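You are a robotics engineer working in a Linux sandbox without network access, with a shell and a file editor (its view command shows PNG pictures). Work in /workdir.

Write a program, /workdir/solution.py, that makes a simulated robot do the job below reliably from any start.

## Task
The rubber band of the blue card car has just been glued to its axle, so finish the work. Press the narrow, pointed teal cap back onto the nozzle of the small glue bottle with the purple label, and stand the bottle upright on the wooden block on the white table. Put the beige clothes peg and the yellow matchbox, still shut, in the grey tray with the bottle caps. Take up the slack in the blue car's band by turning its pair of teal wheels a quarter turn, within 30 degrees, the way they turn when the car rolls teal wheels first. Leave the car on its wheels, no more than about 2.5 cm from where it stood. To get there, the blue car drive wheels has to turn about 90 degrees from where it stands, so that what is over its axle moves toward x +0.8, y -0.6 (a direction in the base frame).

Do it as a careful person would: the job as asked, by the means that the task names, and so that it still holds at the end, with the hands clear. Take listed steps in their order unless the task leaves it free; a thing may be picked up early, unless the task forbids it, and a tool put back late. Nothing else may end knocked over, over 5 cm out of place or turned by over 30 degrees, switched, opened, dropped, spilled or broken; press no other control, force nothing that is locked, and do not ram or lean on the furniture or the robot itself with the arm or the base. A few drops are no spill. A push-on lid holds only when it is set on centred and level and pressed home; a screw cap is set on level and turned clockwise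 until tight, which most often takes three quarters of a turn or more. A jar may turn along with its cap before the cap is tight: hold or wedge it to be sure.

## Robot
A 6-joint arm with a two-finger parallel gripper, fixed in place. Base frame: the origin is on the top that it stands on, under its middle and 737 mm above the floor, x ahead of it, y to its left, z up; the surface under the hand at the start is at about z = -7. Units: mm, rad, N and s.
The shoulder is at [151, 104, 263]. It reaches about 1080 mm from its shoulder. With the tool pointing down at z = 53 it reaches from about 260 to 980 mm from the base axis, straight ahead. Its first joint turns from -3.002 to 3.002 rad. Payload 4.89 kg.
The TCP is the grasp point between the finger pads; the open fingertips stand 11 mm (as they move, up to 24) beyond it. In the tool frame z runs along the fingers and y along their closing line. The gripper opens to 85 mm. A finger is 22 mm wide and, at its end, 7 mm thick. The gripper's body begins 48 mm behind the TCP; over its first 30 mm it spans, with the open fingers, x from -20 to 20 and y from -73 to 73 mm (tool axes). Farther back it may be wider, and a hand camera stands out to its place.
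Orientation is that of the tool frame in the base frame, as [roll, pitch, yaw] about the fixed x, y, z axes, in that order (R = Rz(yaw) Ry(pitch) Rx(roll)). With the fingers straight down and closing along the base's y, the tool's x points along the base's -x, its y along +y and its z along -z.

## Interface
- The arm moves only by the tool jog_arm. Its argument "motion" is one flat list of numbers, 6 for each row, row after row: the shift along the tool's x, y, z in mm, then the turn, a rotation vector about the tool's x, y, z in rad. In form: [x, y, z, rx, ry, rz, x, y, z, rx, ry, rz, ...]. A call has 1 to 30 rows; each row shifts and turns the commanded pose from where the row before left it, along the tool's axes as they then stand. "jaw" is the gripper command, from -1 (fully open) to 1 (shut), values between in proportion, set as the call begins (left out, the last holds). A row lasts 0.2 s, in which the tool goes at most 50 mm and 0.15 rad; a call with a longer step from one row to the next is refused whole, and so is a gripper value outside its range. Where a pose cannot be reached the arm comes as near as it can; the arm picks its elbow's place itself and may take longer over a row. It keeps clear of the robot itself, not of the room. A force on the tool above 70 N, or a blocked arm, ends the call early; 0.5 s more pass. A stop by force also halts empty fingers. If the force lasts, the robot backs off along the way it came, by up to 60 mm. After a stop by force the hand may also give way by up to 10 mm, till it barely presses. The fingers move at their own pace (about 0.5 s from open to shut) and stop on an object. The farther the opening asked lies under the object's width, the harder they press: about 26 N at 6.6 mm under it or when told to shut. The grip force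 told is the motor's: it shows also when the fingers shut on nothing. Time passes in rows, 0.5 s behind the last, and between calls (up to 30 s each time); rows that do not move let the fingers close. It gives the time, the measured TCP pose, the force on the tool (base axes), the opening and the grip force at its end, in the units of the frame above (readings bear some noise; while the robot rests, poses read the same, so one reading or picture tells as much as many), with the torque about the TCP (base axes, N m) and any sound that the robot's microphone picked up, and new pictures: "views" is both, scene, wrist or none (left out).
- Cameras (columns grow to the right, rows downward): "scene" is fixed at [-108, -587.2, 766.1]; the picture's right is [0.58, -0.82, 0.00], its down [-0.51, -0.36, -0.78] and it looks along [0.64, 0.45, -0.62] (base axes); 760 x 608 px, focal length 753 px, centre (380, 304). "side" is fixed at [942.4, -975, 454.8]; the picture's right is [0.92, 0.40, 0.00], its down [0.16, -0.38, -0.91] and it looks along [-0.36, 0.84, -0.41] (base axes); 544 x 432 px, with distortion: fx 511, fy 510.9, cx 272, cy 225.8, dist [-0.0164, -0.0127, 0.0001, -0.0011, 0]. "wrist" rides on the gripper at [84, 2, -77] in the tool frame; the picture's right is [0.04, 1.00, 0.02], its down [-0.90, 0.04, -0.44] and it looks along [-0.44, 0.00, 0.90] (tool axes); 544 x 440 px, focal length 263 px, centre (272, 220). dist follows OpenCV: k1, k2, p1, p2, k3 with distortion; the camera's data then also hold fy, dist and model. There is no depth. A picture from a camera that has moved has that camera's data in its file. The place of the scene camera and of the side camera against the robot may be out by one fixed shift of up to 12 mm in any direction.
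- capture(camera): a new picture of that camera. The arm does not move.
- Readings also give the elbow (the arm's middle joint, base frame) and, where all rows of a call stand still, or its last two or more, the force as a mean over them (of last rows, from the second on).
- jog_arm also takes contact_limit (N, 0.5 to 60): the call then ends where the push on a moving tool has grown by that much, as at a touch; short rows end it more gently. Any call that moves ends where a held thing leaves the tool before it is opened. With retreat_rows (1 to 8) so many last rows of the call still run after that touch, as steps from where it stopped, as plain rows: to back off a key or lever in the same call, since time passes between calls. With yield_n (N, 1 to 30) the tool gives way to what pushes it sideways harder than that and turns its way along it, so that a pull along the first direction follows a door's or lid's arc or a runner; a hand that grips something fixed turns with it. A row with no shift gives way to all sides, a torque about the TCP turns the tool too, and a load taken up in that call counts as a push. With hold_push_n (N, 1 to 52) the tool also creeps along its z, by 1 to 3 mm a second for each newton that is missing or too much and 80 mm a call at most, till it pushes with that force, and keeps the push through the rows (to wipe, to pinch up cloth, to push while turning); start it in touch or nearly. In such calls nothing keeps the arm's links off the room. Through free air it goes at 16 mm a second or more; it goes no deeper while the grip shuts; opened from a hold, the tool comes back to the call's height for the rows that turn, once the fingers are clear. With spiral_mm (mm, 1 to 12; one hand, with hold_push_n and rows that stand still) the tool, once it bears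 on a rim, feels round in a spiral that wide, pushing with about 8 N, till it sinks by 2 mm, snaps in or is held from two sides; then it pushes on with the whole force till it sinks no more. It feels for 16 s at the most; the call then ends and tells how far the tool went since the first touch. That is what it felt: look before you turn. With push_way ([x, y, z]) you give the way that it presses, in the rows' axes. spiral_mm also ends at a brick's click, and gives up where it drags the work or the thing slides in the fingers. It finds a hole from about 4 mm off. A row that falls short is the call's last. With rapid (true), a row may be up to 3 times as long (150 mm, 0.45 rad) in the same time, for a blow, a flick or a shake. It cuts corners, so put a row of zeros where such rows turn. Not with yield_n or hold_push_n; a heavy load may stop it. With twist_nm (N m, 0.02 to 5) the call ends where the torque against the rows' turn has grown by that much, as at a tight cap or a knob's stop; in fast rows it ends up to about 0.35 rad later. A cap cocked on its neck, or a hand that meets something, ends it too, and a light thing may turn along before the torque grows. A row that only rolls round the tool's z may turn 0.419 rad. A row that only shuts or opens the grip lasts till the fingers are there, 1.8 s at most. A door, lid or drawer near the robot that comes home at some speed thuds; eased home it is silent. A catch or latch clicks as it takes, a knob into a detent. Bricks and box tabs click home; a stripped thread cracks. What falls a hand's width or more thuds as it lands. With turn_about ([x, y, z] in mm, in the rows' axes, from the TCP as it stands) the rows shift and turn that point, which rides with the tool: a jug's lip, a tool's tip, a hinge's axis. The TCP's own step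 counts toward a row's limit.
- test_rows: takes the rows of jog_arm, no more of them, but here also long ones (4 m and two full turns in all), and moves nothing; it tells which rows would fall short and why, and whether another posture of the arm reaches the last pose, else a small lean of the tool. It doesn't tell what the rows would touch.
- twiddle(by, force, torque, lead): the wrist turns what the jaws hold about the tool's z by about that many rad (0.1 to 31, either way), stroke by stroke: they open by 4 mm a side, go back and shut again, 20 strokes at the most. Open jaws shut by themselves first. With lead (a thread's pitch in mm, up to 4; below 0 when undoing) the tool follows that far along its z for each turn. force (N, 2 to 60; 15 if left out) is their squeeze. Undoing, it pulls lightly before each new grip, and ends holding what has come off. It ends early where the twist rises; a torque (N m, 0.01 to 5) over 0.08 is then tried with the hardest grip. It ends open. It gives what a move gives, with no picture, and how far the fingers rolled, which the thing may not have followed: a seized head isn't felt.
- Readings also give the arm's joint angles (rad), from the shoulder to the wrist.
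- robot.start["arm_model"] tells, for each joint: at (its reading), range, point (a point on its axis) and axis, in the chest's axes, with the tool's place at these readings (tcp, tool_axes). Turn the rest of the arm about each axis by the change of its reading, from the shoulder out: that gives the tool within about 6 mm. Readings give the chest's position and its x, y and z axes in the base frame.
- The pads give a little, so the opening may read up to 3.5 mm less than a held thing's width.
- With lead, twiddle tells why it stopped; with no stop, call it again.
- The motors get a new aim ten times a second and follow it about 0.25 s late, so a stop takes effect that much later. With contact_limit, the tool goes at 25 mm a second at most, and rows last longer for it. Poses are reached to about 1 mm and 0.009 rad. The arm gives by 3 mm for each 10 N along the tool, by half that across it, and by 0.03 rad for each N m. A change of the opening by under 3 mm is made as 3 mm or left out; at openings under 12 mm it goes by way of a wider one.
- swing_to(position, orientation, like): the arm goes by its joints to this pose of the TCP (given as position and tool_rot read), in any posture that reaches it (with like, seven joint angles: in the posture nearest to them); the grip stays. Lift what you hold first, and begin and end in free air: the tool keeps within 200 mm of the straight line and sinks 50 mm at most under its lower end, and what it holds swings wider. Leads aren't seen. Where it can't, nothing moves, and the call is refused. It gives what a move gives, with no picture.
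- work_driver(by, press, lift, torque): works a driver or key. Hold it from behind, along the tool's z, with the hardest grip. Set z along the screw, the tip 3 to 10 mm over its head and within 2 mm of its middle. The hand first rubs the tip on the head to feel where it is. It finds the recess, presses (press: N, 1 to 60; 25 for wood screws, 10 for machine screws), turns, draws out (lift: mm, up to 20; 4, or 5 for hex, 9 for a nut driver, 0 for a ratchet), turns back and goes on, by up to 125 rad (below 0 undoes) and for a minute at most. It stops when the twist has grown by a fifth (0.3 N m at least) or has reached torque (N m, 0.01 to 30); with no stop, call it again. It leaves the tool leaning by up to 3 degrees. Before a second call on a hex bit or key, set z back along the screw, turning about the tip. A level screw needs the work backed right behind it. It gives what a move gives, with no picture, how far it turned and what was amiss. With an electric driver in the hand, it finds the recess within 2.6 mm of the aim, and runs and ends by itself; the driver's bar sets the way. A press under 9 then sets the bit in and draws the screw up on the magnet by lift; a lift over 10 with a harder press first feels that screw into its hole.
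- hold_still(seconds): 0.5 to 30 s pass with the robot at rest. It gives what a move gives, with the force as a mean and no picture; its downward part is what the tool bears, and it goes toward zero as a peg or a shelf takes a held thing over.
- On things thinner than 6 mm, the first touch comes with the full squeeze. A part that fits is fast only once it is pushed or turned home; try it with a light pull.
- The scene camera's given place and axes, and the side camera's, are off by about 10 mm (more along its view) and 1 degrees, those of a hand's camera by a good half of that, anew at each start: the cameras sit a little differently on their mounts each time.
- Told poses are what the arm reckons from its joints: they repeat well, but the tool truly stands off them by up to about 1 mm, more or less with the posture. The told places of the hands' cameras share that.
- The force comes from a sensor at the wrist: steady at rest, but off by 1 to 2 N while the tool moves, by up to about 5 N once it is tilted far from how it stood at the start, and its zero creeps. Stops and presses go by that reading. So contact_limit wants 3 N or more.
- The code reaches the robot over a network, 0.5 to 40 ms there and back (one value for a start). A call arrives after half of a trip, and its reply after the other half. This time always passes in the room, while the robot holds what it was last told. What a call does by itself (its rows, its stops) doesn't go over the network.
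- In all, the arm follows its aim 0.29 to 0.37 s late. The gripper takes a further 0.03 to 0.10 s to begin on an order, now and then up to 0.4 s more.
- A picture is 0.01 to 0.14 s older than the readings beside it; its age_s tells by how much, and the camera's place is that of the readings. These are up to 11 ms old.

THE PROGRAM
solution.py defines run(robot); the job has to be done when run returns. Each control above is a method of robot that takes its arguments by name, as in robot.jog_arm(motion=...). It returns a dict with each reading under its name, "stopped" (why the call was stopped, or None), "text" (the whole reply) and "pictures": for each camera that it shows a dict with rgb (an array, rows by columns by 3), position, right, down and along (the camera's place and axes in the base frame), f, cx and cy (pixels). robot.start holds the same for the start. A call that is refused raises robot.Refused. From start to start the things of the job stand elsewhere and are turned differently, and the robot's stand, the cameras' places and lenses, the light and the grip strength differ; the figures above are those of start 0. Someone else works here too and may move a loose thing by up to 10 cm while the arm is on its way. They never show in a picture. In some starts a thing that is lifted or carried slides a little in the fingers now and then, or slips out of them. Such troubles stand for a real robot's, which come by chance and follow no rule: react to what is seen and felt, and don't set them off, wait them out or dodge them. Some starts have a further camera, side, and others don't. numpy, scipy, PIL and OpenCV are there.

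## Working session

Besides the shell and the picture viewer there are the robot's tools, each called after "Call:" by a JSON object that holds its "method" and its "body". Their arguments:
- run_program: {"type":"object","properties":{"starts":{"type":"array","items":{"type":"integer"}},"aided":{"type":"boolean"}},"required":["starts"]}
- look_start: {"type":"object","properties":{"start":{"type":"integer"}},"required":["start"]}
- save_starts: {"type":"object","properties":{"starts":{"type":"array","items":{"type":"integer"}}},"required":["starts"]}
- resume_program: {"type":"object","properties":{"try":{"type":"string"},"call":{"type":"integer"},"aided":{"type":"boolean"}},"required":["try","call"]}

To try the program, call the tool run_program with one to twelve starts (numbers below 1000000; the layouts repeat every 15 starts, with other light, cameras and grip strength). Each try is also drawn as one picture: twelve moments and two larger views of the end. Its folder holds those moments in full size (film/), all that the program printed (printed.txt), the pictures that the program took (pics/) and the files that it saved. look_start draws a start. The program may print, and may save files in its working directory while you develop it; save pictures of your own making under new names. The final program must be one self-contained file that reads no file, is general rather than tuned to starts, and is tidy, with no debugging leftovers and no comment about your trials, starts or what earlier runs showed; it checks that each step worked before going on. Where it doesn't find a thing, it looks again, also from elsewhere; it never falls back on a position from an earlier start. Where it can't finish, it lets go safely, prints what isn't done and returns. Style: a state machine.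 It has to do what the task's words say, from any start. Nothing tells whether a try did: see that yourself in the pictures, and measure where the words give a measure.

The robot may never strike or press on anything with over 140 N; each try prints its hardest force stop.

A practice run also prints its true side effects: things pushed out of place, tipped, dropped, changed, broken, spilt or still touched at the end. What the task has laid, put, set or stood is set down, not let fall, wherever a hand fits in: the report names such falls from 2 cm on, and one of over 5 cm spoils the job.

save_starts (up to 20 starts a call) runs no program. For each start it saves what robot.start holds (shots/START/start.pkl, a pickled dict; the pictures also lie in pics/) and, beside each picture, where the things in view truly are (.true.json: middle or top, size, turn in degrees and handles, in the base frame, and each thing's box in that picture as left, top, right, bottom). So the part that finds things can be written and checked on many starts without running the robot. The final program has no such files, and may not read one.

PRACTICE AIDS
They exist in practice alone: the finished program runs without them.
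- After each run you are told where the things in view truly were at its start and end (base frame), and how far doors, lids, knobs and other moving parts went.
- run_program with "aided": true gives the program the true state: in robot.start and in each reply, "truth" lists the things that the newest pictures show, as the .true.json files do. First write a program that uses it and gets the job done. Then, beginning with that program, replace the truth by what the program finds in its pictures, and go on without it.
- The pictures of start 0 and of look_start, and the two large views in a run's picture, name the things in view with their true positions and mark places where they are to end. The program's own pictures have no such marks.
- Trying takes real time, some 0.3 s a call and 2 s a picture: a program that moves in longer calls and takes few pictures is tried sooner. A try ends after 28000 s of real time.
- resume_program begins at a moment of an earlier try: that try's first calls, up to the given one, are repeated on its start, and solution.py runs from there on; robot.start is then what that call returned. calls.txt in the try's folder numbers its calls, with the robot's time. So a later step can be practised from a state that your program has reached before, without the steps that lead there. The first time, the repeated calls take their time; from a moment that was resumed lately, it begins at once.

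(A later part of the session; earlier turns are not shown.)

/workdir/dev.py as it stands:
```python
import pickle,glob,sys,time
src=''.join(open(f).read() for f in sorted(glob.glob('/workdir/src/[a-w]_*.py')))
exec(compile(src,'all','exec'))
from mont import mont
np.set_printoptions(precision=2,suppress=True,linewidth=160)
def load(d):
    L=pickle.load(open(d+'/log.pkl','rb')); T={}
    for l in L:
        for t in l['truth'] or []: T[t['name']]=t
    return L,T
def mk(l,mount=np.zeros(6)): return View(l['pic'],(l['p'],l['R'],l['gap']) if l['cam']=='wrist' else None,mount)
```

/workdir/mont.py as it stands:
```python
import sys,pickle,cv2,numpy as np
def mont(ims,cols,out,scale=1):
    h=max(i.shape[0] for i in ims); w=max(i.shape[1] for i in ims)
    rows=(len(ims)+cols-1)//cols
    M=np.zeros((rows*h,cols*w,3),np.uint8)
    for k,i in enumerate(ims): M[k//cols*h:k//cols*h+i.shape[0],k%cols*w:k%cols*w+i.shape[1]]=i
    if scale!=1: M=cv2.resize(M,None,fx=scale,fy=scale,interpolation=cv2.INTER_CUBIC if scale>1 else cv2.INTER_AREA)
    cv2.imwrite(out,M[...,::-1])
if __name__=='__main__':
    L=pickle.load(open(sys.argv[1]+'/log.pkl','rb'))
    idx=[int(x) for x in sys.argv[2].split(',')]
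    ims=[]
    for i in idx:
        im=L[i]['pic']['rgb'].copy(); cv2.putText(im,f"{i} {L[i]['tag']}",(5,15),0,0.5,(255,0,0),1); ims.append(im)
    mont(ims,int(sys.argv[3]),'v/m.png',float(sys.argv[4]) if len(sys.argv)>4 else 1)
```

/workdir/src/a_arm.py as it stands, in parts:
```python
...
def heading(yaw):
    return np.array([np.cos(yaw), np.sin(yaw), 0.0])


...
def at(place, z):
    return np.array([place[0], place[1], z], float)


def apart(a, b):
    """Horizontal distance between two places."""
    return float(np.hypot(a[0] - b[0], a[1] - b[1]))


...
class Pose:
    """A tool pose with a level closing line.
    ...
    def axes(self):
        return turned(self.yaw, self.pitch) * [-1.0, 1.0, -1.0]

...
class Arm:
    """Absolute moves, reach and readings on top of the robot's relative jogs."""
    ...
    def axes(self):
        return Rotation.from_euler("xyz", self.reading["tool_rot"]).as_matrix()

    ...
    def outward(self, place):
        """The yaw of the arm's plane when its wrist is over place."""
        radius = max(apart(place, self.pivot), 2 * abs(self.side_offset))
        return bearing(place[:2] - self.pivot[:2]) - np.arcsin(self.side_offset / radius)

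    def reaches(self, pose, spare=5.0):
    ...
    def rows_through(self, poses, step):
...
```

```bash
        room = self.room
        free = ndimage.distance_transform_edt(~room.littered) * room.CELL
        merit = np.minimum(free, 80) - np.linalg.norm(room.grid - self.hub, axis=-1) / 2
        place = room.grid[np.unravel_index(merit.argmax(), merit.shape)]
        pose = Pose.of_tips(place, room.table, 0.0, self.arm.outward(place))
        self.travel(pose.shifted(45 * UP), gap=0.0)
        height = self.touch_down(pose, above=20.0, below=22.0)
        if not np.isfinite(height):
            raise Setback("the fingers did not meet the table")
        self.withdraw(60.0)
        return room.table + height

    def upright(self, kind):
        """Locate the cap or the bottle, and stand it up if it has fallen over."""
        thing = self.locate(kind)
        if thing.fallen:
            self.grasp(kind, thing)
            self.set_aside()
            thing = self.locate(kind)
        if thing.fallen:
            raise Setback(f"the {kind} fell over again")
        return thing

    def seat_cap(self):
        arm = self.arm
        self.locate("block")
        self.upright("bottle")
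        cap = self.upright("cap")
        self.grasp("cap", cap)
        bottle = self.locate("bottle")
        if bottle.fallen:
            raise Setback("the bottle has fallen over")
        seat = bottle.foot + CAP_SEAT * bottle.scale * UP
        pose = self.load.pose_for(seat, arm.outward(seat))
        over_nozzle = pose.shifted((bottle.top - seat[2] + 12) * UP)
        self.travel(over_nozzle.shifted(8 * UP))
        arm.move(over_nozzle, within=0.8)
        self.confirm_held()
        arm.sounds.clear()
        height = self.touch_down(pose, above=bottle.top - seat[2] + 8, below=7.0)
        if not -np.inf < height < 12:
            raise Setback("the cap missed the nozzle")
        self.cap_top = seat + (height + cap.size[2]) * UP
        self.release()
        return State.PRESS_CAP

    def press_cap(self):
        """Press on the cap with shut fingers, ever harder, until it is heard to snap."""
        arm = self.arm

        def snapped():
            return any("snap" in sound or "click" in sound for sound in arm.sounds)

        pose = Pose.of_tips(self.cap_top, self.cap_top[2], 0.0, arm.pose.yaw)
        arm.move(pose.shifted(18 * UP), gap=0.0)
        arm.move(pose.shifted(10 * UP), within=0.8)
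        unloaded = arm.force[2]
        if not np.isfinite(self.touch_down(pose, above=8.0, below=14.0)):
            self.withdraw(40.0)
            return State.SEAT_CAP
        pushed = np.zeros(3)
        while not snapped() and arm.force[2] - unloaded < 58 and pushed[2] > -28:
            shift = at(np.clip(0.8 * (pose.point - arm.point), -0.8, 0.8), -1.3)
            arm.nudge(shift)
            pushed += shift
        arm.nudge(-pushed)
        self.withdraw(40.0)
        if not snapped():
            return State.SEAT_CAP
        self.room.known.pop("cap", None)
        return State.STAND_BOTTLE

    def stand_bottle(self):
        block, bottle = self.locate("block"), self.upright("bottle")
        if block.inset(bottle.foot) > bottle.size[0] / 2 + 2 and bottle.foot[2] > block.top - 10:
            return State.STOW_PEG
        self.grasp("bottle", bottle)
        self.set_down(at(block.foot, block.top), self.arm.outward(block.foot), leeway=16.0, onto=("block", block.top))
        return State.STAND_BOTTLE

    def look_into_tray(self):
        """Locate the tray, its bottle caps and what has been put in it."""
        room, tray = self.room, self.locate("tray")
        views = self.close_views["tray"]
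        stowed = {}
        for kind in ("peg", "matchbox"):
            for thing in find(kind, views, room.table + TRAY_FLOOR):
                if tray.inset(thing.corners()).min() > -4:
                    stowed.setdefault(kind, thing)
        room.known.update(stowed)
        room.bottle_caps = [cap for cap in find_bottle_caps(views, tray)
                            if all(thing.inset(cap.foot) < -5 for thing in stowed.values())]
        return tray, stowed

    def spot_in_tray(self, load):
        """The place and yaw with the most room for a load and the fingers, and how much room that is."""
        room, tray = self.room, self.room.known["tray"]
        around = Surroundings(room, tray.foot)
        places = level_grid(tray.foot, 110, 1.5, room.table + TRAY_FLOOR).reshape(-1, 3)
        places = places[tray.inset(places) > 20]
        body = np.vstack([hand_points(load.gap + RELEASE_SLACK[load.kind]), load.points])
        options = []
        for yaw in tray.yaw + np.arange(48) * np.pi / 24:
            if self.arm.reaches(load.pose_for(tray.foot, yaw)):
                points = load.pose_for(np.zeros(3), yaw).apply(body) + places[:, None]
                clearance = around.clearance(points)
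                merit = (np.minimum(clearance, 10) - 2 * np.maximum(0, WALL_MARGIN + 3 - room.wall_gap(points))
                         - 0.5 * abs(wrap(yaw - bearing(room.wall[0]))))
                options.append((merit.max(), places[merit.argmax()], yaw, clearance[merit.argmax()]))
        if not options:
            raise Setback("the tray is out of reach")
        return max(options, key=lambda option: option[0])[1:]

    def make_room(self):
        """Ease the tray's bottle caps aside until the matchbox fits between them. Gives its berth."""
        for attempt in range(4):
            tray = self.room.known["tray"]
            box = Thing(np.zeros(3), 0.0, MATCHBOX_SIZE * tray.scale, 1.0, 0.0)
            grip = Pose.of_tips(box.foot, TIP_HEIGHTS["matchbox"], box.size[1], 0.0)
            foot, yaw, clearance = self.spot_in_tray(Load.taken("matchbox", box, grip, box.size[1]))
            berth = replace(box, foot=foot, yaw=yaw)
            if clearance > 3.0 or attempt == 3:
                return berth
            fingers = replace(berth, size=np.array([FINGER_WIDTH, box.size[1] + 28, box.size[2]]))
            for cap in self.room.bottle_caps:
                places = level_grid(cap.foot, 24, 1.0, cap.foot[2]).reshape(-1, 3)
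                needed = cap.size[0] / 2 + 6.5
                places = places[np.maximum(berth.inset(places), fingers.inset(places)) < -needed]
                goal = min(places, key=lambda place: apart(place, cap.foot), default=cap.foot)
                if apart(goal, cap.foot) > 1.5:
                    self.push(cap, goal - cap.foot, berth.foot)
            self.withdraw(40.0)
            self.look_into_tray()

    def push(self, cap, shift, start):
        """Shove a bottle cap with the shut fingertips, coming down at start."""
        arm, way = self.arm, shift / np.linalg.norm(shift)
        facing = bearing(self.room.wall[0])
        yaw = facing + np.clip(wrap(bearing(way) - facing, np.pi / 2), -0.6, 0.6)
        reach = np.abs(way @ turned(yaw)) @ [FINGER_WIDTH / 2, FINGER_THICKNESS + 1, 0]
        touch = cap.foot - (cap.size[0] / 2 + reach) * way
        for pitch in (0.0, 0.1, 0.2, 0.3, 0.4):
            poses = [Pose.of_tips(place, cap.foot[2] + 3, 0.0, yaw, pitch) for place in (start, touch, touch + shift)]
            if min(self.room.wall_gap(pose.apply(hand_points(0.0))) for pose in poses) > WALL_MARGIN:
                self.travel(poses[0].shifted(25 * UP), gap=0.0)
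                for pose in poses:
                    if arm.feel_to(pose, step=4.0):
                        break
                arm.move(poses[1], poses[0].shifted(25 * UP), step=10.0)
                return

    def stow(self, kind):
        """Put the thing in the tray. Tells whether it was seen to lie there already."""
        tray, stowed = self.look_into_tray()
        if kind in stowed and stowed[kind].foot[2] < self.room.table + TRAY_FLOOR + 7:
            return True
        berth = None if "matchbox" in stowed else self.make_room()
        self.grasp(kind, self.locate(kind))
        if abs(self.load.pitch) > 0.25 or self.load.gap > 46:
            self.set_aside()
            self.grasp(kind, self.locate(kind))
        if kind == "peg" and berth:
            self.room.bottle_caps.append(berth)
        foot, yaw, _ = self.spot_in_tray(self.load)
        self.set_down(foot, yaw, onto=("tray", foot[2] + 0.8 * BOTTLE_CAP_SIZE[2]))
        return False

    def stow_peg(self):
        return State.STOW_MATCHBOX if self.stow("peg") else State.STOW_PEG

    def stow_matchbox(self):
        return State.WIND if self.stow("matchbox") else State.STOW_MATCHBOX

    def wind(self):
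        """Lift the car back by a quarter of its wheels' rim, then roll it forward to where it stood."""
        arm, car = self.arm, self.locate("car")
        if self.car_home is None:
            self.car_home = car.foot
        radius, forward = WHEEL_RADIUS * car.scale, heading(car.yaw)
        run = (np.pi / 2 - self.wound) * radius
        self.grasp("car", car)
        start = arm.pose.shifted(at(self.car_home - car.foot - run * forward, 0.0))
        arm.move(arm.pose.shifted(15 * UP), start.shifted(15 * UP), step=8.0)
        unloaded = arm.force[2]
        if not np.isfinite(self.touch_down(start, above=13.0)):
            raise Setback("the car did not come down on its wheels")
        for _ in range(3):
            arm.nudge(np.clip(0.25 * (arm.force[2] - unloaded - 4.0), -1.5, 1.5) * UP)
        self.confirm_held()
        before = arm.point
        try:
            arm.nudge(run * forward)
        finally:
            self.wound += (arm.point - before) @ forward / radius
        self.release()
        if apart(self.locate("car").foot, self.car_home) > 12 or abs(self.wound - np.pi / 2) > 0.25:
            raise Setback("the car did not roll as far as it should")
        return State.DONE


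def run(robot):
    Job(robot).run()
EOF
python3 - <<'EOF'
s=open('/workdir/src/f_worker.py').read()
s=s.replace('''# ---------------------------------------------------------------- skills

''','''# ---------------------------------------------------------------- skills

ROUND_KINDS = ("cap", "bottle")
WALL_MARGIN = 6.0
TIP_HEIGHTS = {"cap": 4.0, "bottle": 14.0, "peg": 2.8, "matchbox": 3.2, "car": 7.7}
RELEASE_SLACK = {"cap": 16.0, "bottle": 22.0, "peg": 9.0, "matchbox": 7.0, "car": 16.0}
# Close looks: turn to either side of the arm, slant from the vertical, distance.
VANTAGES = {"bottle": (0.8, 0.85, 215), "cap": (0.9, 0.45, 225), "tray": (0.5, 0.35, 270)}
# The first pictures: turn from the arm's plane, camera height, pitch, distance back from the middle.
SURVEY_VIEWS = ((-1.7, 400, -0.15, 0), (-0.4, 400, 0.3, 0), (0.0, 400, -0.1, 0), (1.7, 400, -0.15, 0),
                (1.9, 400, 0.35, 0), (2.7, 300, -0.45, 0), (1.2, 240, -0.1, 100), (0.0, 220, 0.15, 130),
                (-1.2, 270, -0.6, 0), (-2.7, 240, 0.0, 110))


''',1)
open('/workdir/src/f_worker.py','w').write(s)
s=open('/workdir/src/d_things.py').read()
s=s.replace('''@ turned(self.yaw).T + self.foot

''','''@ turned(self.yaw).T + self.foot

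    def rim(self):
        """Points round its bottom and top edges."""
        ring = COMPASS if self.size[0] == self.size[1] else COMPASS / np.abs(COMPASS).max(1, keepdims=True)
        points = np.array([[x / 2, y / 2, z] for x, y in ring for z in (0.0, 1.0)])
        return points * self.size @ turned(self.yaw).T + self.foot

''',1)
a=s.index('def fit_thing'); b=s.index('def find_cap')
s=s[:a]+'''def fit_thing(blobs, table, shape, size, yaw=0.0, fallen=False):
    """Fit shape(foot, yaw, scale, view): on the table, unless several views show that it rests higher."""
    def fit(guess, rise):
        return fit_outline(blobs, lambda p, view: shape(p[:3], p[3], p[4], view), guess, [25.0, 25.0, rise, 2.0, 0.06])

    best, misfit = fit([*at(blobs[0].centre, table), yaw, 1.0], 0.3)
    if len(blobs) > 1:
        raised, other_misfit = fit([*best[:4], 1.0], 30.0)
        if raised[2] > table + 8 and other_misfit < misfit:
            best, misfit = raised, other_misfit
    return Thing(best[:3], best[3], size * best[4], best[4], misfit, fallen)


'''+s[b:]
open('/workdir/src/d_things.py','w').write(s)
s=open('/workdir/src/b_view.py').read()
s=s.replace('''against its told place, and the marks' places in space.''','''against its told place.''')
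a=s.index('    def meet(moved)'); b=s.index('    mount, tips = np.zeros')
s=s[:a]+'''    def errors(mount, tips):
        moved, misses = mounted(mount), []
        for first, second, here, there in matches:
            normal = np.cross(moved[first].rays(here), moved[second].rays(there))
            base = moved[second].position - moved[first].position
            misses.append(normal @ base / (np.linalg.norm(normal, axis=1) + 1e-9))
        fingers = [] if tips is None else np.tile(0.15 * (moved[0].project(corners) - tips).ravel(), 300)
        return np.concatenate([*misses, fingers, 0.3 * mount / spread])

'''+s[b:]
s=s.replace('''    misses, points = meet(mounted(mount))
    return mount, points[np.abs(misses) < 0.6]
''','''    return mount
''')
open('/workdir/src/b_view.py','w').write(s)
s=open('/workdir/src/e_room.py').read()
s=s.replace('''        return distance - (points @ normal).max(-1)
''','''        return distance - (points @ normal).max(-1)

    def holds(self, place, hub):
        """Whether a place is surely over the table: near the hub and not much farther from the wall."""
        return apart(place, hub) < 420 and (place - hub) @ self.wall[0] > -110
''').replace("self.wall = heading(0.0), np.inf","self.wall = np.zeros(3), np.inf")
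open('/workdir/src/e_room.py','w').write(s)
EOF
cat > src/x_debug.py <<'EOF'


# ======== dev only
import pickle, time, traceback
np.set_printoptions(precision=1, suppress=True, linewidth=170)
_LOG=[]; _D=[0]; _TAG=['']
def _f(x):
    if isinstance(x,Thing): return f"T({x.foot} y{np.degrees(wrap(x.yaw)):.0f} s{x.scale:.3f} m{x.misfit:.2f}{' FALLEN' if x.fallen else ''} w{x.size[1]:.1f})"
    if isinstance(x,Pose): return f"P({x.point} y{np.degrees(wrap(x.yaw)):.0f} p{x.pitch:.2f})"
    if isinstance(x,Load): return f"L({x.kind} g{x.gap:.1f})"
    if isinstance(x,(tuple,list)): return '('+', '.join(_f(y) for y in x)+')'
    if isinstance(x,dict): return '{'+', '.join(k+':'+_f(y) for k,y in x.items())+'}'
    if isinstance(x,(float,np.floating)): return f"{x:.2f}"
    return str(x)
def _wrap(cls,name,pre=False):
    f=getattr(cls,name)
    def g(self,*a,**k):
        if pre: print('  '*_D[0]+f"[{self.arm.reading['t']:.0f}] {name}{_f(a)}")
        if name=='inspect': _TAG[0]=a[0]
        if name=='confirm_unmoved': _TAG[0]='check '+a[0]
        _D[0]+=pre
        try: r=f(self,*a,**k)
        finally:
            _D[0]-=pre
            if name in('inspect','confirm_unmoved'): _TAG[0]=''
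        if not pre: print('  '*_D[0]+f"[{self.arm.reading['t']:.0f}|{len(_LOG)}] {name}{_f(a) if name!='plan_grasp' else ''} -> {_f(r)}"+(f" at {self.arm.point} F{self.arm.force} g{self.arm.gap:.1f} {self.arm.sounds}" if name in('touch_down','grasp','release','press_cap') else ''))
        return r
    setattr(cls,name,g)
for _n in ('inspect','plan_grasp','grasp','touch_down','feel_table','spot_in_tray','push','press_cap','confirm_unmoved'): _wrap(Job,_n)
for _n in ('survey','seat_cap','stand_bottle','stow','wind','set_aside','let_go'): _wrap(Job,_n,True)
_cap=Job.capture
def _capture(self,camera='wrist'):
    v=_cap(self,camera)
    _LOG.append(dict(tag=_TAG[0],cam=camera,pic=v.picture,p=self.arm.point,R=self.arm.axes,gap=self.arm.gap,truth=_LAST[0].get('truth'),t=self.arm.reading['t'],clear=np.packbits(v.clear)))
    return v
Job.capture=_capture
_LAST=[{}]
class _Spy:
    def __init__(s,r): s.r=r; s.start=r.start; s.Refused=r.Refused
    def capture(s,**k): _LAST[0]=s.r.capture(**k); return _LAST[0]
    def __getattr__(s,n): return getattr(s.r,n)
def run(robot):
    job=Job(_Spy(robot)); t=time.process_time()
    try: job.run()
    except Exception: print(traceback.format_exc())
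    print('cpu',round(time.process_time()-t),'pics',len(_LOG),'wound',round(np.degrees(job.wound)))
    pickle.dump(_LOG,open('log.pkl','wb')); np.save('mount.npy',job.mount)
    if job.room: pickle.dump(dict(table=job.room.table,wall=job.room.wall,hub=job.hub,h=job.room.heights(job.room.grid,30.).astype(np.uint8)),open('room.pkl','wb'))
EOF
mv src/x_collect.py old_collect.py
cat > build.sh <<'EOF'
#!/bin/sh
# build.sh [final]
cd /workdir
cat src/[a-w]_*.py > solution.py
[ "$1" = final ] || cat src/x_debug.py >> solution.py
python3 -c "import ast;ast.parse(open('solution.py').read())" && wc -l solution.py
EOF
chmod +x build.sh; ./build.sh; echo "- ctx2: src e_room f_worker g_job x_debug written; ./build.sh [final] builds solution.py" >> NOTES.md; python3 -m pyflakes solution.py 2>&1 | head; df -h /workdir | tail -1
```

```text
1587 solution.py
python3.13: No module named pyflakes
/dev/vda        252G  2.0G   80G   3% /
```

Call:
{"method": "run_program", "body": {"starts": [1], "aided": true}}

```text
start 1: the program ran to its end; ended at 1680 s after 932 calls; force stops 2, the hardest at 94 N; side effects: none; picture: runs/007_start1/film.png
truly, at the start (base frame, mm): instant glue bottle middle [329.0, -340.0, 29.0], turned -114.0 degrees; wooden block top top [505.0, -427.0, 18.0], turned -37.0 degrees; beige clothes peg middle [533.0, -129.0, 2.0], turned -169.0 degrees; cap tray middle [323.0, 388.0, 7.0], turned 117.0 degrees; matchbox middle [711.0, -437.0, 4.0], turned 16.0 degrees; blue car drive wheels middle [449.0, -111.0, 11.0], turned to 0.0 degrees (shut 0.0, open 360.0); pierced orange bottle cap middle [403.0, 112.0, 3.0], turned -45.0 degrees; rubber band car middle [419.0, -87.0, 13.0], turned -43.0 degrees; blue car front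 wheels middle [390.0, -62.0, 11.0], turned to 0.0 degrees (shut 0.0, open 360.0); rubber band middle [437.0, -96.0, 13.0]; pierced green bottle cap middle [451.0, 168.0, 3.0], turned -13.0 degrees; wheel and axle middle [331.0, 117.0, 28.0], turned -43.0 degrees; wheel and axle middle [368.0, 172.0, 28.0], turned -13.0 degrees; jaw of the beige clothes peg middle [529.0, -121.0, 2.0], turned to -0.0 degrees (shut 0.0, open 20.0); reed sleeve middle [292.0, 181.0, 0.0], turned 42.0 degrees; reed sleeve middle [274.0, 161.0, 0.0], turned -120.0 degrees
truly, at the end (base frame, mm): instant glue bottle middle [506.0, -428.0, 49.0], turned 145.0 degrees; wooden block top top [505.0, -427.0, 18.0], turned -37.0 degrees; beige clothes peg middle [378.0, 364.0, 5.0], turned -152.0 degrees; cap tray middle [357.0, 398.0, 7.0], turned 119.0 degrees; matchbox middle [533.0, -44.0, 4.0], turned -152.0 degrees; blue car drive wheels middle [448.0, -112.0, 11.0], turned to 62.4 degrees (shut 0.0, open 360.0); rubber band car middle [418.0, -88.0, 13.0], turned -43.0 degrees; rubber band middle [436.0, -98.0, 13.0]; blue car front wheels middle [389.0, -63.0, 11.0], turned to 20.6 degrees (shut 0.0, open 360.0); matchbox tray middle [533.0, -44.0, 2.0], slid to 0.0 (shut 0.0, open 41.0); matchstick middle [540.0, -223.0, -2.0], turned -43.0 degrees; pierced orange bottle cap middle [403.0, 112.0, 3.0], turned -45.0 degrees; matchstick middle [468.0, -297.0, -2.0], turned -67.0 degrees; wheel and axle middle [331.0, 117.0, 28.0], turned -43.0 degrees; rubber band middle [670.0, -111.0, -2.0]; pierced green bottle cap middle [451.0, 168.0, 3.0], turned -13.0 degrees
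truly, parts that move: blue car drive wheels turns from 0 (shut) to 360 (open) degrees: 0 at the start, -26.4 to 62.6 on the way, 62.4 at the end; blue car front wheels turns from 0 (shut) to 360 (open) degrees: 0 at the start, -47.9 to 20.8 on the way, 20.6 at the end; jaw of the beige clothes peg turns from 0 (shut) to 20 (open) degrees: -0 at the start, -0 to -0 on the way, -0 at the end; matchbox tray slides from 0 (shut) to 41 (open) mm: 0 at the start, 0 to 0 on the way, 0 at the end; glue gun switch slides from 0 (shut) to 12 (open) mm: 0 at the start, 0 to 0 on the way, 0 at the end; yellow car front wheels turns from 0 (shut) to 360 (open) degrees: -0 at the start, -0 to -0 on the way, -0 at the end; jaw of the red clothes peg turns from 0 (shut) to 20 (open) degrees: -0 at the start, -0 to -0 on the way, -0 at the end
-0.04, 1.50)
  [1422|264] confirm_unmoved(tray, 10.10) -> None
  [1427|264] touch_down(P([331.6 396.   26.8] y-3 p-0.00)) -> 10.16 at [332.1 396.   37. ] F[-0.1  0.5  0.9] g34.4 ['heard: snap']
Could not put the matchbox in the tray: the matchbox did not come to rest where it should
[1427] let_go()
  [1430] set_aside()
    [1443|264] touch_down(P([533.3 -43.8  22.8] y27 p-0.00)) -> -0.04 at [533.5 -44.3  22.8] F[0.2 0.5 0.8] g34.4 ['heard: snap']
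[1446] stow(matchbox)
  [1455|266] inspect(tray, [350.  395.   -3.1]) -> None
Could not put the matchbox in the tray: a move was stopped: stopped in row 9: the force on the tool passed its limit at 94 N (the readings are from after the stop); the commanded pose is now the measured one
[1458] let_go()
[1460] stow(matchbox)
  [1467|268] inspect(tray, [322.  378.1  -3.1]) -> None
  [1475|270] inspect(tray, [383.  112.4  -3.1]) -> None
Could not put the matchbox in the tray: the tray is nowhere to be seen
[1524] let_go()
[1526] stow(matchbox)
  [1540|292] inspect(tray, [322.  378.1  -3.1]) -> T([349.8 395.   -3.1] y-63 s0.920 m1.11 w115.0)
  [1540|292] spot_in_tray(L(matchbox g34.0)) -> ([331.3 396.    0.9], -0.04, 1.50)
  [1552|292] push(T([370.8 403.    0.9] y0 s0.920 m0.00 w27.6), [6. 0. 0.], [331.3 396.    0.9]) -> None
  [1559|294] inspect(tray, [349.8 395.   -3.1]) -> None
Could not put the matchbox in the tray: a move was stopped: stopped in row 6: the force on the tool passed its limit at 70 N (the readings are from after the stop); the commanded pose is now the measured one
[1561] let_go()
[1562] stow(matchbox)
  [1570|296] inspect(tray, [322.  378.1  -3.1]) -> None
  [1577|298] inspect(tray, [383.  112.4  -3.1]) -> None
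Could not put the matchbox in the tray: the tray is nowhere to be seen
[1628] let_go()
[1629] wind()
  [1639|320] inspect(car, [418.6 -87.3  -3.1]) -> T([418.9 -86.7  -3.1] y-42 s0.914 m0.72 w38.4)
  [1639|320] plan_grasp -> (P([418.9 -86.7  27.1] y-42 p-0.00), 56.38, 38.38)
  [1643|321] confirm_unmoved(car, 11.74) -> None
  [1650|321] grasp(car, T([418.9 -86.7  -3.1] y-42 s0.914 m0.72 w38.4)) -> None at [418.6 -86.8  27.4] F[0.3 0.3 0.6] g39.2 ['heard: snap']
  [1656|321] touch_down(P([403.1 -72.8  27.4] y-42 p0.00)) -> 0.10 at [402.9 -73.2  27.5] F[0.5 0.6 0.4] g39.2 ['heard: snap']
  [1677|323] inspect(car, [418.4 -87.6  -3.4]) -> T([417.9 -87.9  -3.1] y-42 s0.913 m0.77 w38.4)
Not done: survey the table, stand the bottle on the block, put the matchbox in the tray
cpu 179 pics 323 wound 89
```

```bash
cd /workdir; head -120 runs/007_start1/printed.txt | cut -c1-170
```

```text
[0] survey()
  [45|10] touch_down(P([ 354.2 -166.9   20.3] y-53 p0.00)) -> 0.90 at [ 355.  -167.3   21.2] F[ 0.2 -0.1  0.3] g0.0 []
  [47|10] feel_table() -> -3.10
Could not survey the table: the arm did not get where it was sent
[57] let_go()
Could not let go: the arm did not get where it was sent
[60] let_go()
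Could not let go: the arm did not get where it was sent
[64] let_go()
Could not let go: the arm did not get where it was sent
[67] survey()
  [112|20] touch_down(P([ 354.2 -166.9   20.3] y-53 p0.00)) -> 1.00 at [ 354.6 -167.    21.3] F[0.3 0.3 0.7] g0.0 []
  [114|20] feel_table() -> -3.00
Could not survey the table: the arm did not get where it was sent
[124] let_go()
Could not let go: the arm did not get where it was sent
[128] let_go()
Could not let go: the arm did not get where it was sent
[131] let_go()
Could not let go: the arm did not get where it was sent
[134] survey()
  [179|30] touch_down(P([ 354.2 -166.9   20.3] y-53 p0.00)) -> 0.80 at [ 354.3 -166.5   21.1] F[0.5 0.4 0.4] g0.0 []
  [182|30] feel_table() -> -3.20
Could not survey the table: the arm did not get where it was sent
[191] let_go()
Could not let go: the arm did not get where it was sent
[195] let_go()
Could not let go: the arm did not get where it was sent
[198] let_go()
Could not let go: the arm did not get where it was sent
[202] survey()
  [247|40] touch_down(P([ 354.2 -166.9   20.3] y-53 p0.00)) -> 0.70 at [ 354.9 -166.8   21. ] F[0.2 0.5 0.4] g0.0 []
  [249|40] feel_table() -> -3.30
Could not survey the table: the arm did not get where it was sent
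[258] let_go()
Could not let go: the arm did not get where it was sent
[262] let_go()
Could not let go: the arm did not get where it was sent
[265] let_go()
Could not let go: the arm did not get where it was sent
[268] survey()
  [314|50] touch_down(P([ 354.2 -166.9   20.3] y-53 p0.00)) -> 1.10 at [ 355.  -166.3   21.4] F[-0.1  0.8 -0.2] g0.0 []
  [316|50] feel_table() -> -2.90
Could not survey the table: the arm did not get where it was sent
[326] let_go()
Could not let go: the arm did not get where it was sent
[329] let_go()
Could not let go: the arm did not get where it was sent
[333] let_go()
Could not let go: the arm did not get where it was sent
[336] survey()
  [382|60] touch_down(P([ 354.2 -166.9   20.3] y-53 p0.00)) -> 0.80 at [ 354.5 -166.5   21.1] F[0.4 0.7 1. ] g0.0 []
  [384|60] feel_table() -> -3.20
Could not survey the table: the arm did not get where it was sent
[394] let_go()
Could not let go: the arm did not get where it was sent
[397] let_go()
Could not let go: the arm did not get where it was sent
[401] let_go()
Could not let go: the arm did not get where it was sent
[404] survey()
  [449|70] touch_down(P([ 354.2 -166.9   20.3] y-53 p0.00)) -> 0.90 at [ 353.6 -167.5   21.2] F[0.5 0.3 0.4] g0.0 []
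  [451|70] feel_table() -> -3.10
Could not survey the table: the arm did not get where it was sent
[460] let_go()
Could not let go: the arm did not get where it was sent
[464] let_go()
Could not let go: the arm did not get where it was sent
[467] let_go()
Could not let go: the arm did not get where it was sent
[471] seat_cap()
  [481|72] inspect(block, [ 505.9 -428.7   -3.1]) -> T([ 505.3 -427.    -3.1] y138 s0.919 m0.75 w63.4)
  [489|74] inspect(bottle, [ 326.7 -344.    -3.1]) -> T([ 328.4 -342.    -2.9] y0 s0.939 m0.81 w20.7)
  [496|76] inspect(cap, [ 322.7 -243.4   -3.1]) -> T([ 322.8 -243.4   -3.1] y0 s0.912 m0.70 w14.6)
  [496|76] plan_grasp -> (P([ 322.8 -243.4   25. ] y-75 p-0.00), 34.60, 14.60)
  [500|77] confirm_unmoved(cap, 11.35) -> None
  [509|77] grasp(cap, T([ 322.8 -243.4   -3.1] y0 s0.912 m0.70 w14.6)) -> None at [ 322.8 -243.7   25. ] F[0.4 0.2 0.3] g14.4 []
  [517|79] inspect(bottle, [ 328.4 -342.    -2.9]) -> T([ 328.6 -341.7   -2.9] y0 s0.931 m0.83 w20.5)
  [529|79] touch_down(P([ 328.7 -342.    65.3] y-70 p-0.00)) -> 4.23 at [ 329.3 -341.8   69.5] F[0.5 0.5 0.7] g14.4 []
[539|79] touch_down(P([ 328.6 -341.7   92.1] y-70 p0.00)) -> -2.85 at [ 329.2 -342.9   89.3] F[0.1 0.4 0.6] g0.0 []
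[563|79] press_cap() -> State.STAND_BOTTLE at [ 329.1 -342.1  129.9] F[ 0.1  0.3 -0.3] g0.0 ['heard: snap']
[563] stand_bottle()
  [570|81] inspect(block, [ 505.3 -427.    -3.1]) -> T([ 505.  -426.9   -3.2] y137 s0.919 m0.76 w63.4)
  [578|83] inspect(bottle, [ 328.6 -341.7   -2.9]) -> T([ 328.6 -341.1   -2.8] y0 s0.947 m0.91 w20.8)
  [578|83] plan_grasp -> (P([ 323.6 -346.1   37.3] y45 p0.30), 40.83, 20.83)
  [584|84] confirm_unmoved(bottle, 49.59) -> None
  [594|84] grasp(bottle, T([ 328.6 -341.1   -2.8] y0 s0.947 m0.91 w20.8)) -> None at [ 324.1 -345.6   37.1] F[0.9 0.3 0.8] g20.0 ['heard: snap']
  [599|85] confirm_unmoved(block, 17.07) -> None
  [605|85] touch_down(P([ 501.5 -421.6   57. ] y-56 p0.30)) -> 0.44 at [ 501.6 -422.2   57.4] F[0.7 0.4 0.6] g20.0 ['heard: snap']
[608] stand_bottle()
  [615|87] inspect(block, [ 505.  -426.9   -3.2]) -> None
Could not stand the bottle on the block: the block is nowhere to be seen
[663] let_go()
[665] stand_bottle()
  [674|109] inspect(block, [ 505.9 -428.7   -3.1]) -> None
Could not stand the bottle on the block: the block is nowhere to be seen
[722] let_go()
[724] stand_bottle()
  [733|131] inspect(block, [ 505.9 -428.7   -3.1]) -> None
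Could not stand the bottle on the block: the block is nowhere to be seen
[781] let_go()
[783] stand_bottle()
  [793|153] inspect(block, [ 505.9 -428.7   -3.1]) -> None
Could not stand the bottle on the block: the block is nowhere to be seen
[841] let_go()
[843] stand_bottle()
  [852|175] inspect(block, [ 505.9 -428.7   -3.1]) -> None
Could not stand the bottle on the block: the block is nowhere to be seen
[900] let_go()
[902] stand_bottle()
  [911|197] inspect(block, [ 505.9 -428.7   -3.1]) -> None
Could not stand the bottle on the block: the block is nowhere to be seen
[959] let_go()
[961] stow(peg)
  [975|219] inspect(tray, [322.  378.1  -3.1]) -> T([321.6 387.1  -3.1] y-63 s0.917 m1.00 w114.6)
  [975|219] spot_in_tray(L(matchbox g33.9)) -> ([339.1 395.6   0.9], 3.22, 3.50)
  [988|221] inspect(peg, [ 533.1 -125.1   -3.1]) -> T([ 532.4 -125.3   -3.1] y-169 s0.858 m1.06 w12.4)
  [988|221] plan_grasp -> (P([ 527.5 -126.3   23.8] y11 p-0.00), 30.44, 12.44)
  [993|222] confirm_unmoved(peg, 2.46) -> None
  [1000|222] grasp(peg, T([ 532.4 -125.3   -3.1] y-169 s0.858 m1.06 w12.4)) -> None at [ 528.1 -126.4   23.2] F[-0.1  0.5  0.3] g13.7 ['heard: snap']
```

```bash
cd /workdir && sed -n 26,40p runs/007_start1/calls.txt | cut -c1-260; sed -n 121,165p runs/007_start1/printed.txt | cut -c1-150 | sed "s/\['heard: snap'\]//"; python3 - <<'EOF'
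from dev import *
L,T=load('runs/007_start1')
last=None
for i,l in enumerate(L):
    for t in l['truth'] or []:
        if t['name']=='cap tray' and (last is None or apart(last,t['centre'])>1): print(i,round(l['t']),l['tag'],t['centre'],t['yaw']); last=t['centre']
last=None
for i,l in enumerate(L):
    for t in l['truth'] or []:
        if t['name']=='blue car drive wheels' and t['now']!=last: print(i,round(l['t']),l['tag'],t['centre'],t['now']); last=t['now']
EOF
```

```text
26 55.2 s jog_arm
27 56.1 s jog_arm
28 56.9 s jog_arm
29 57.8 s jog_arm
30 58.6 s jog_arm
31 59.5 s jog_arm
32 60.3 s jog_arm
33 61.2 s jog_arm
34 62.0 s jog_arm
35 62.9 s jog_arm
36 63.8 s jog_arm
37 64.6 s jog_arm
38 65.5 s jog_arm
39 66.3 s jog_arm
40 67.2 s jog_arm
  [1000|222] spot_in_tray(L(peg g13.7)) -> ([340.6 356.6   0.9], 0.47, -0.50)
  [1012|223] confirm_unmoved(tray, 10.10) -> None
  [1019|223] touch_down(P([336.6 354.5  27.2] y27 p-0.01)) -> -0.52 at [336.4 354.4  26.7] F[-0.2  0.7  0.8] g13.7 
[1021] stow(peg)
  [1028|225] inspect(tray, [321.6 387.1  -3.1]) -> T([321.7 386.3  -3.1] y-63 s0.920 m0.96 w115.0)
[1028] stow(matchbox)
  [1033|227] inspect(tray, [321.7 386.3  -3.1]) -> T([321.4 386.9  -3.1] y-63 s0.917 m0.99 w114.6)
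  [1033|227] spot_in_tray(L(matchbox g33.9)) -> ([337.4 399.9   0.9], -0.31, 0.50)
  [1045|227] push(T([296.4 377.9   0.9] y0 s0.917 m0.00 w27.5), [-1. -2.  0.], [337.4 399.9   0.9]) -> None
  [1053|229] inspect(tray, [321.4 386.9  -3.1]) -> T([312.1 382.4  -3.1] y-63 s0.920 m0.95 w115.0)
  [1053|229] spot_in_tray(L(matchbox g34.0)) -> ([286.1 375.9   0.9], 0.34, 1.70)
  [1063|231] inspect(tray, [312.1 382.4  -3.1]) -> T([312.3 382.9  -3.1] y-64 s0.917 m0.97 w114.6)
  [1063|231] spot_in_tray(L(matchbox g33.9)) -> ([326.8 394.4   0.9], -0.32, 1.70)
  [1075|231] push(T([287.3 373.9   0.9] y0 s0.917 m0.00 w27.5), [-3. -3.  0.], [326.8 394.4   0.9]) -> None
  [1083|233] inspect(tray, [312.3 382.9  -3.1]) -> T([301.1 377.7  -3.1] y-64 s0.917 m0.97 w114.6)
  [1083|233] spot_in_tray(L(matchbox g33.9)) -> ([279.6 372.7   0.9], 0.59, 1.70)
  [1101|235] inspect(matchbox, [ 701.3 -441.9   -3.1]) -> T([ 710.3 -437.    -3.2] y16 s0.917 m0.84 w33.9)
  [1101|235] plan_grasp -> (P([ 696.1 -443.3   25.1] y34 p0.30), 60.34, 33.95)
  [1107|236] confirm_unmoved(matchbox, 7.59) -> None
  [1117|236] grasp(matchbox, T([ 710.3 -437.    -3.2] y16 s0.917 m0.84 w33.9)) -> None at [ 695.6 -443.6   25.3] F[1.  0.9 0.8] g38.1 
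  [1117] set_aside()
    [1135|236] touch_down(P([ 572.4 -126.6   25.4] y-56 p0.31)) -> 0.02 at [ 572.2 -127.2   25.4] F[0.4 0.4 0.6] g38.1 
  [1145|238] inspect(matchbox, [ 580.9 -140.4   -3.1]) -> T([ 580.7 -144.8   -3.2] y113 s0.918 m0.93 w34.0)
  [1145|238] plan_grasp -> (P([ 580.7 -144.8   22.8] y-67 p-0.00), 51.98, 33.98)
  [1150|239] confirm_unmoved(matchbox, 7.54) -> None
  [1158|239] grasp(matchbox, T([ 580.7 -144.8   -3.2] y113 s0.918 m0.93 w34.0)) -> None at [ 580.6 -144.3   22.6] F[-0.   0.5  0.6] g34.4 ['heard: sna
  [1158|239] spot_in_tray(L(matchbox g34.4)) -> ([276.6 371.2   0.9], 0.33, 1.50)
  [1171|240] confirm_unmoved(tray, 10.10) -> None
  [1175|240] touch_down(P([276.2 371.   26.7] y19 p0.01)) -> 10.27 at [276.4 371.6  37. ] F[0.2 0.5 0.6] g34.4 
Could not put the matchbox in the tray: the matchbox did not come to rest where it should
[1175] let_go()
  [1178] set_aside()
    [1192|240] touch_down(P([548.7 -60.   22.7] y19 p0.01)) -> 0.07 at [549.1 -60.2  22.8] F[0.  0.7 0.3] g34.4 
[1195] stow(matchbox)
  [1204|242] inspect(tray, [301.1 377.7  -3.1]) -> T([300.8 377.8  -3.1] y-64 s0.917 m0.98 w114.6)
  [1204|242] spot_in_tray(L(matchbox g33.9)) -> ([279.3 372.8   0.9], 0.59, 1.70)
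  [1216|242] push(T([321.8 385.8   0.9] y0 s0.917 m0.00 w27.5), [2. 1. 0.], [279.3 372.8   0.9]) -> None
  [1223|244] inspect(tray, [300.8 377.8  -3.1]) -> T([315.2 378.4  -3.1] y-63 s0.927 m0.97 w115.8)
  [1223|244] spot_in_tray(L(matchbox g34.3)) -> ([293.7 376.4   0.9], 1.13, 2.30)
  [1234|244] push(T([335.2 385.4   0.9] y0 s0.927 m0.00 w27.8), [5. 3. 0.], [293.7 376.4   0.9]) -> None
  [1241|246] inspect(tray, [315.2 378.4  -3.1]) -> T([328.3 374.4  -3.1] y-63 s0.917 m0.97 w114.6)
  [1241|246] spot_in_tray(L(matchbox g33.9)) -> ([306.8 367.9   0.9], -0.05, 2.30)
  [1253|246] push(T([348.3 382.4   0.9] y0 s0.917 m0.00 w27.5), [4. 0. 0.], [306.8 367.9   0.9]) -> None
  [1260|248] inspect(tray, [328.3 374.4  -3.1]) -> T([338.7 386.4  -3.1] y-64 s0.917 m1.02 w114.6)
  [1260|248] spot_in_tray(L(matchbox g33.9)) -> ([312.7 378.4   0.9], 0.46, 2.70)
0 5  [323.0, 388.0, 7.0] 117.0
227 1050 tray [313.0, 384.0, 7.0] 117.0
231 1080 tray [302.0, 380.0, 7.0] 116.0
242 1220 tray [315.0, 380.0, 7.0] 117.0
244 1238 tray [329.0, 377.0, 7.0] 117.0
246 1257 tray [340.0, 388.0, 7.0] 116.0
254 1345 tray [351.0, 398.0, 7.0] 116.0
256 1364 tray [350.0, 397.0, 7.0] 117.0
292 1556 tray [357.0, 398.0, 7.0] 119.0
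0 5  [449.0, -111.0, 11.0] 0.0
321 1673 car [448.0, -112.0, 11.0] 62.4
```

```bash
cd /workdir && python3 mont.py runs/007_start1 85,86,217,218,222,225,226,227,239 3 0.9
```

```text
(no output)
```

View /workdir/v/m.png

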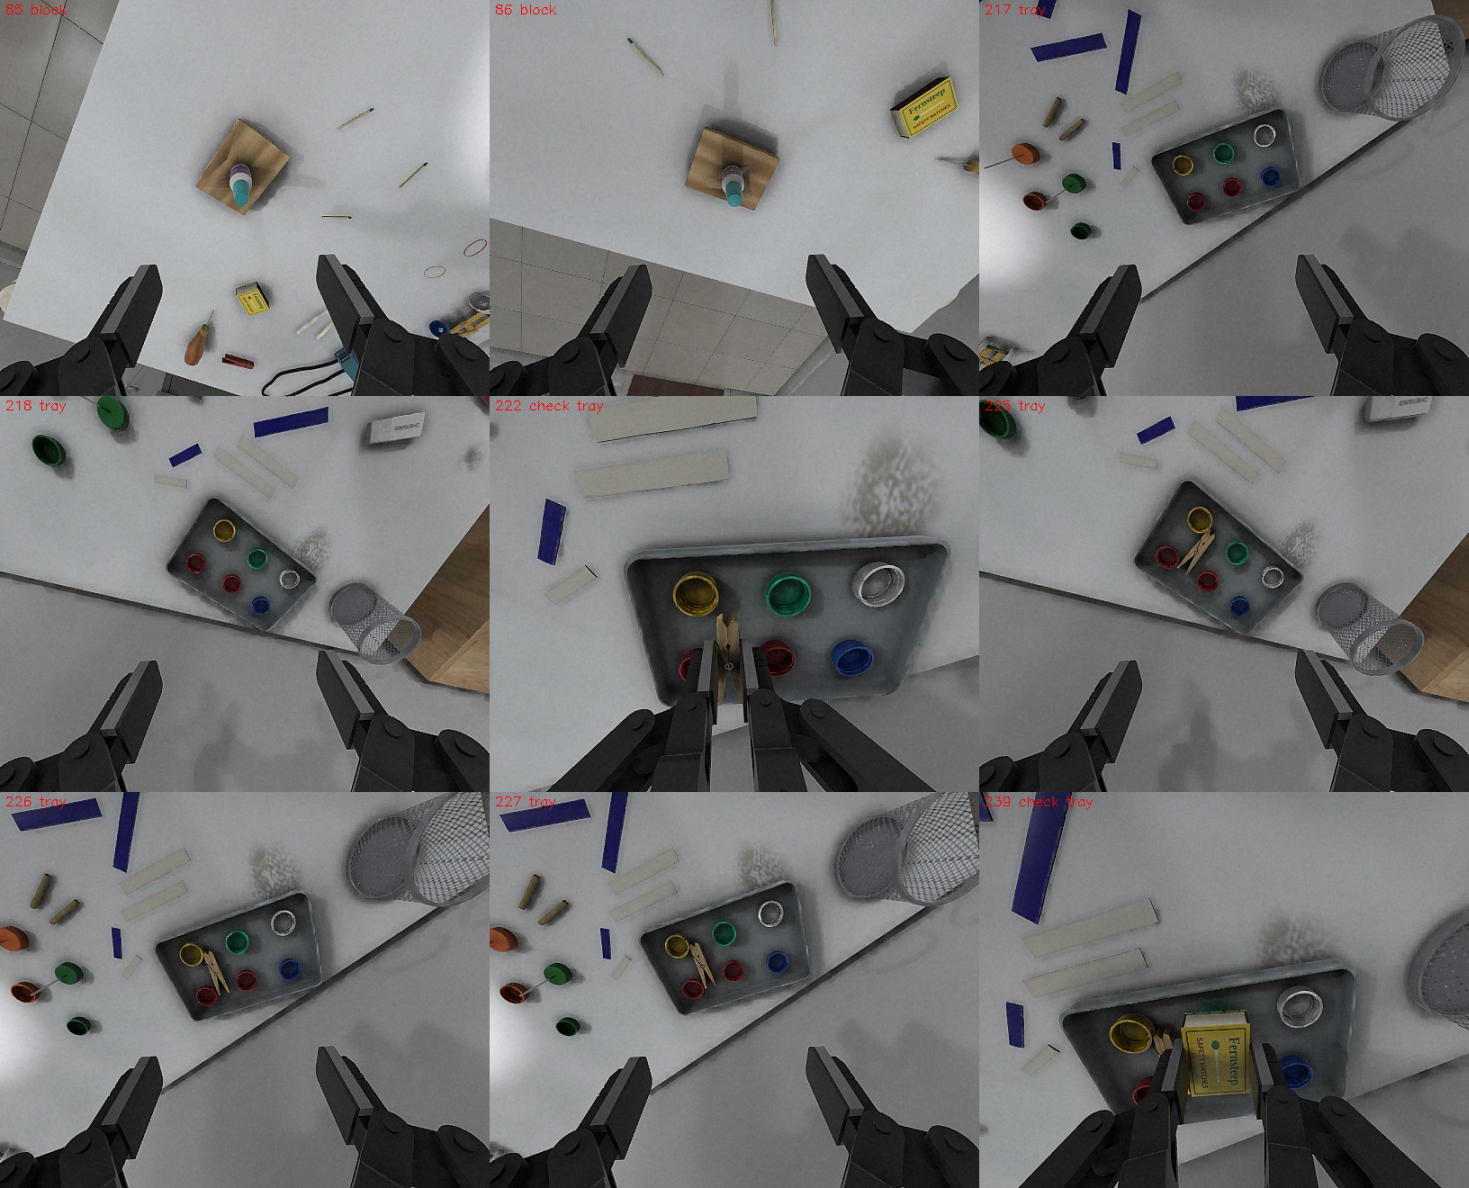

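```bash
cd /workdir && cat src/a_arm.py > solution.py && cat >> solution.py <<'EOF'

def run(robot):
    arm=Arm(robot); print(robot.start['arm_model']['range'], arm.pivot, arm.stretch, arm.wrist_link, arm.side_offset, arm.hand_length)
    for b in (0.9,):
      for z,pitch,dy in [(330,.35,0),(330,0,0),(150,0,0),(30,0,0),(150,.55,0.8),(150,.55,-0.8),(150,0,1.57),(150,0,-1.57),(330,-.3,0)]:
        out=''
        for r in range(480,150,-20):
            p=at(arm.pivot+r*heading(b),z); P=Pose(p,arm.outward(p)+dy,pitch)
            rows=arm.rows_through([P],48)
            if len(rows)>30: rows=[[*(arm.axes.T@(P.point-arm.point)),*Rotation.from_matrix(arm.axes.T@P.axes).as_rotvec()]]
            o=robot.test_rows(motion=[float(v) for r_ in rows for v in r_])
            if r==480 and pitch==.35: print(o['text'][:200])
            if 'short' in o['text'] and 'no row' not in o['text'].lower():
                x,y,zz=P.axes.T; w=P.point-arm.hand_length*zz
                out=f"r {r} model {arm.reaches(P)} wrist r {apart(w,arm.pivot):.0f} "+o['text'][:170]; break
        print(z,pitch,dy,out)
EOF
```

```text
(no output)
```

Call:
{"method": "run_program", "body": {"starts": [1], "aided": true}}

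```text
start 1: the program ran to its end; ended at 3 s after 122 calls; force stops 0; side effects: none; picture: runs/008_start1/film.png
truly, at the start (base frame, mm): instant glue bottle middle [329.0, -340.0, 29.0], turned -114.0 degrees; wooden block top top [505.0, -427.0, 18.0], turned -37.0 degrees; beige clothes peg middle [533.0, -129.0, 2.0], turned -169.0 degrees; cap tray middle [323.0, 388.0, 7.0], turned 117.0 degrees; matchbox middle [711.0, -437.0, 4.0], turned 16.0 degrees; blue car drive wheels middle [449.0, -111.0, 11.0], turned to 0.0 degrees (shut 0.0, open 360.0); pierced orange bottle cap middle [403.0, 112.0, 3.0], turned -45.0 degrees; rubber band car middle [419.0, -87.0, 13.0], turned -43.0 degrees; blue car front wheels middle [390.0, -62.0, 11.0], turned to 0.0 degrees (shut 0.0, open 360.0); rubber band middle [437.0, -96.0, 13.0]; pierced green bottle cap middle [451.0, 168.0, 3.0], turned -13.0 degrees; wheel and axle middle [331.0, 117.0, 28.0], turned -43.0 degrees; wheel and axle middle [368.0, 172.0, 28.0], turned -13.0 degrees; jaw of the beige clothes peg middle [529.0, -121.0, 2.0], turned to -0.0 degrees (shut 0.0, open 20.0); reed sleeve middle [292.0, 181.0, 0.0], turned 42.0 degrees; reed sleeve middle [274.0, 161.0, 0.0], turned -120.0 degrees
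truly, at the end (base frame, mm): instant glue bottle middle [329.0, -340.0, 29.0], turned -114.0 degrees; wooden block top top [505.0, -427.0, 18.0], turned -37.0 degrees; beige clothes peg middle [533.0, -129.0, 2.0], turned -169.0 degrees; cap tray middle [323.0, 388.0, 7.0], turned 117.0 degrees; matchbox middle [711.0, -437.0, 4.0], turned 16.0 degrees; blue car drive wheels middle [449.0, -111.0, 11.0], turned to 0.0 degrees (shut 0.0, open 360.0); pierced orange bottle cap middle [403.0, 112.0, 3.0], turned -45.0 degrees; rubber band car middle [419.0, -87.0, 13.0], turned -43.0 degrees; blue car front wheels middle [390.0, -62.0, 11.0], turned to 0.0 degrees (shut 0.0, open 360.0); rubber band middle [437.0, -96.0, 13.0]; pierced green bottle cap middle [451.0, 168.0, 3.0], turned -13.0 degrees; wheel and axle middle [331.0, 117.0, 28.0], turned -43.0 degrees; wheel and axle middle [368.0, 172.0, 28.0], turned -13.0 degrees; jaw of the beige clothes peg middle [529.0, -121.0, 2.0], turned to -0.0 degrees (shut 0.0, open 20.0); reed sleeve middle [292.0, 181.0, 0.0], turned 42.0 degrees; reed sleeve middle [274.0, 161.0, 0.0], turned -120.0 degrees
truly, parts that move: blue car drive wheels turns from 0 (shut) to 360 (open) degrees: 0 at the start, 0 to 0 on the way, 0 at the end; blue car front wheels turns from 0 (shut) to 360 (open) degrees: 0 at the start, 0 to 0 on the way, 0 at the end; jaw of the beige clothes peg turns from 0 (shut) to 20 (open) degrees: -0 at the start, -0 to -0 on the way, -0 at the end
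[[-2.96706, 2.96706], [-1.65806, 1.95477], [0.0, 0.0], [0.03491, 2.86234], [-1.15192, 4.76475], [-2.96706, 2.96706], [-3.05433, 3.05433]] [6.020e+01 1.000e-01 2.627e+02] 817.0455852132804 99.90740713280472 133.9765 241.97075
every row is in reach
330 0.35 0 r 180 model False wrist r 116 would fall short: row 7 (row 7: the arm can't take that pose from this posture; short by 41.0 mm and 0.07 rad; no clear posture reaches the last pose from here; it does w
330 0 0 
150 0 0 r 220 model False wrist r 220 would fall short: row 8 (row 8: the arm would meet the robot's body; short by 33.0 mm and 0.035 rad; no clear posture reaches the last pose from here; it does with the to
30 0 0 r 280 model True wrist r 280 would fall short: row 10 (row 10: the arm would meet the robot's body; short by 18.0 mm and 0.017 rad; no clear posture reaches the last pose from here; it does with the 
150 0.55 0.8 r 360 model False wrist r 250 would fall short: row 10, 11 (row 10: the arm would meet the robot's body; short by 4.0 mm and 0.017 rad; no clear posture reaches the last pose from here; it does with t
150 0.55 -0.8 r 260 model False wrist r 260 would fall short: row 7, 8 (row 7: the arm would meet the robot's body; short by 30.0 mm and 0.052 rad; no clear posture reaches the last pose from here; it does with the
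150 0 1.57 r 220 model False wrist r 220 would fall short: row 15 (row 15: the arm would meet the robot's body; short by 9.0 mm and 0.052 rad; no clear posture reaches the last pose from here; it does with the t
150 0 -1.57 r 220 model False wrist r 220 would fall short: row 10 (row 10: the arm would meet the robot's body; short by 9.0 mm and 0.035 rad; no clear posture reaches the last pose from here; it does with the t
330 -0.3 0
```

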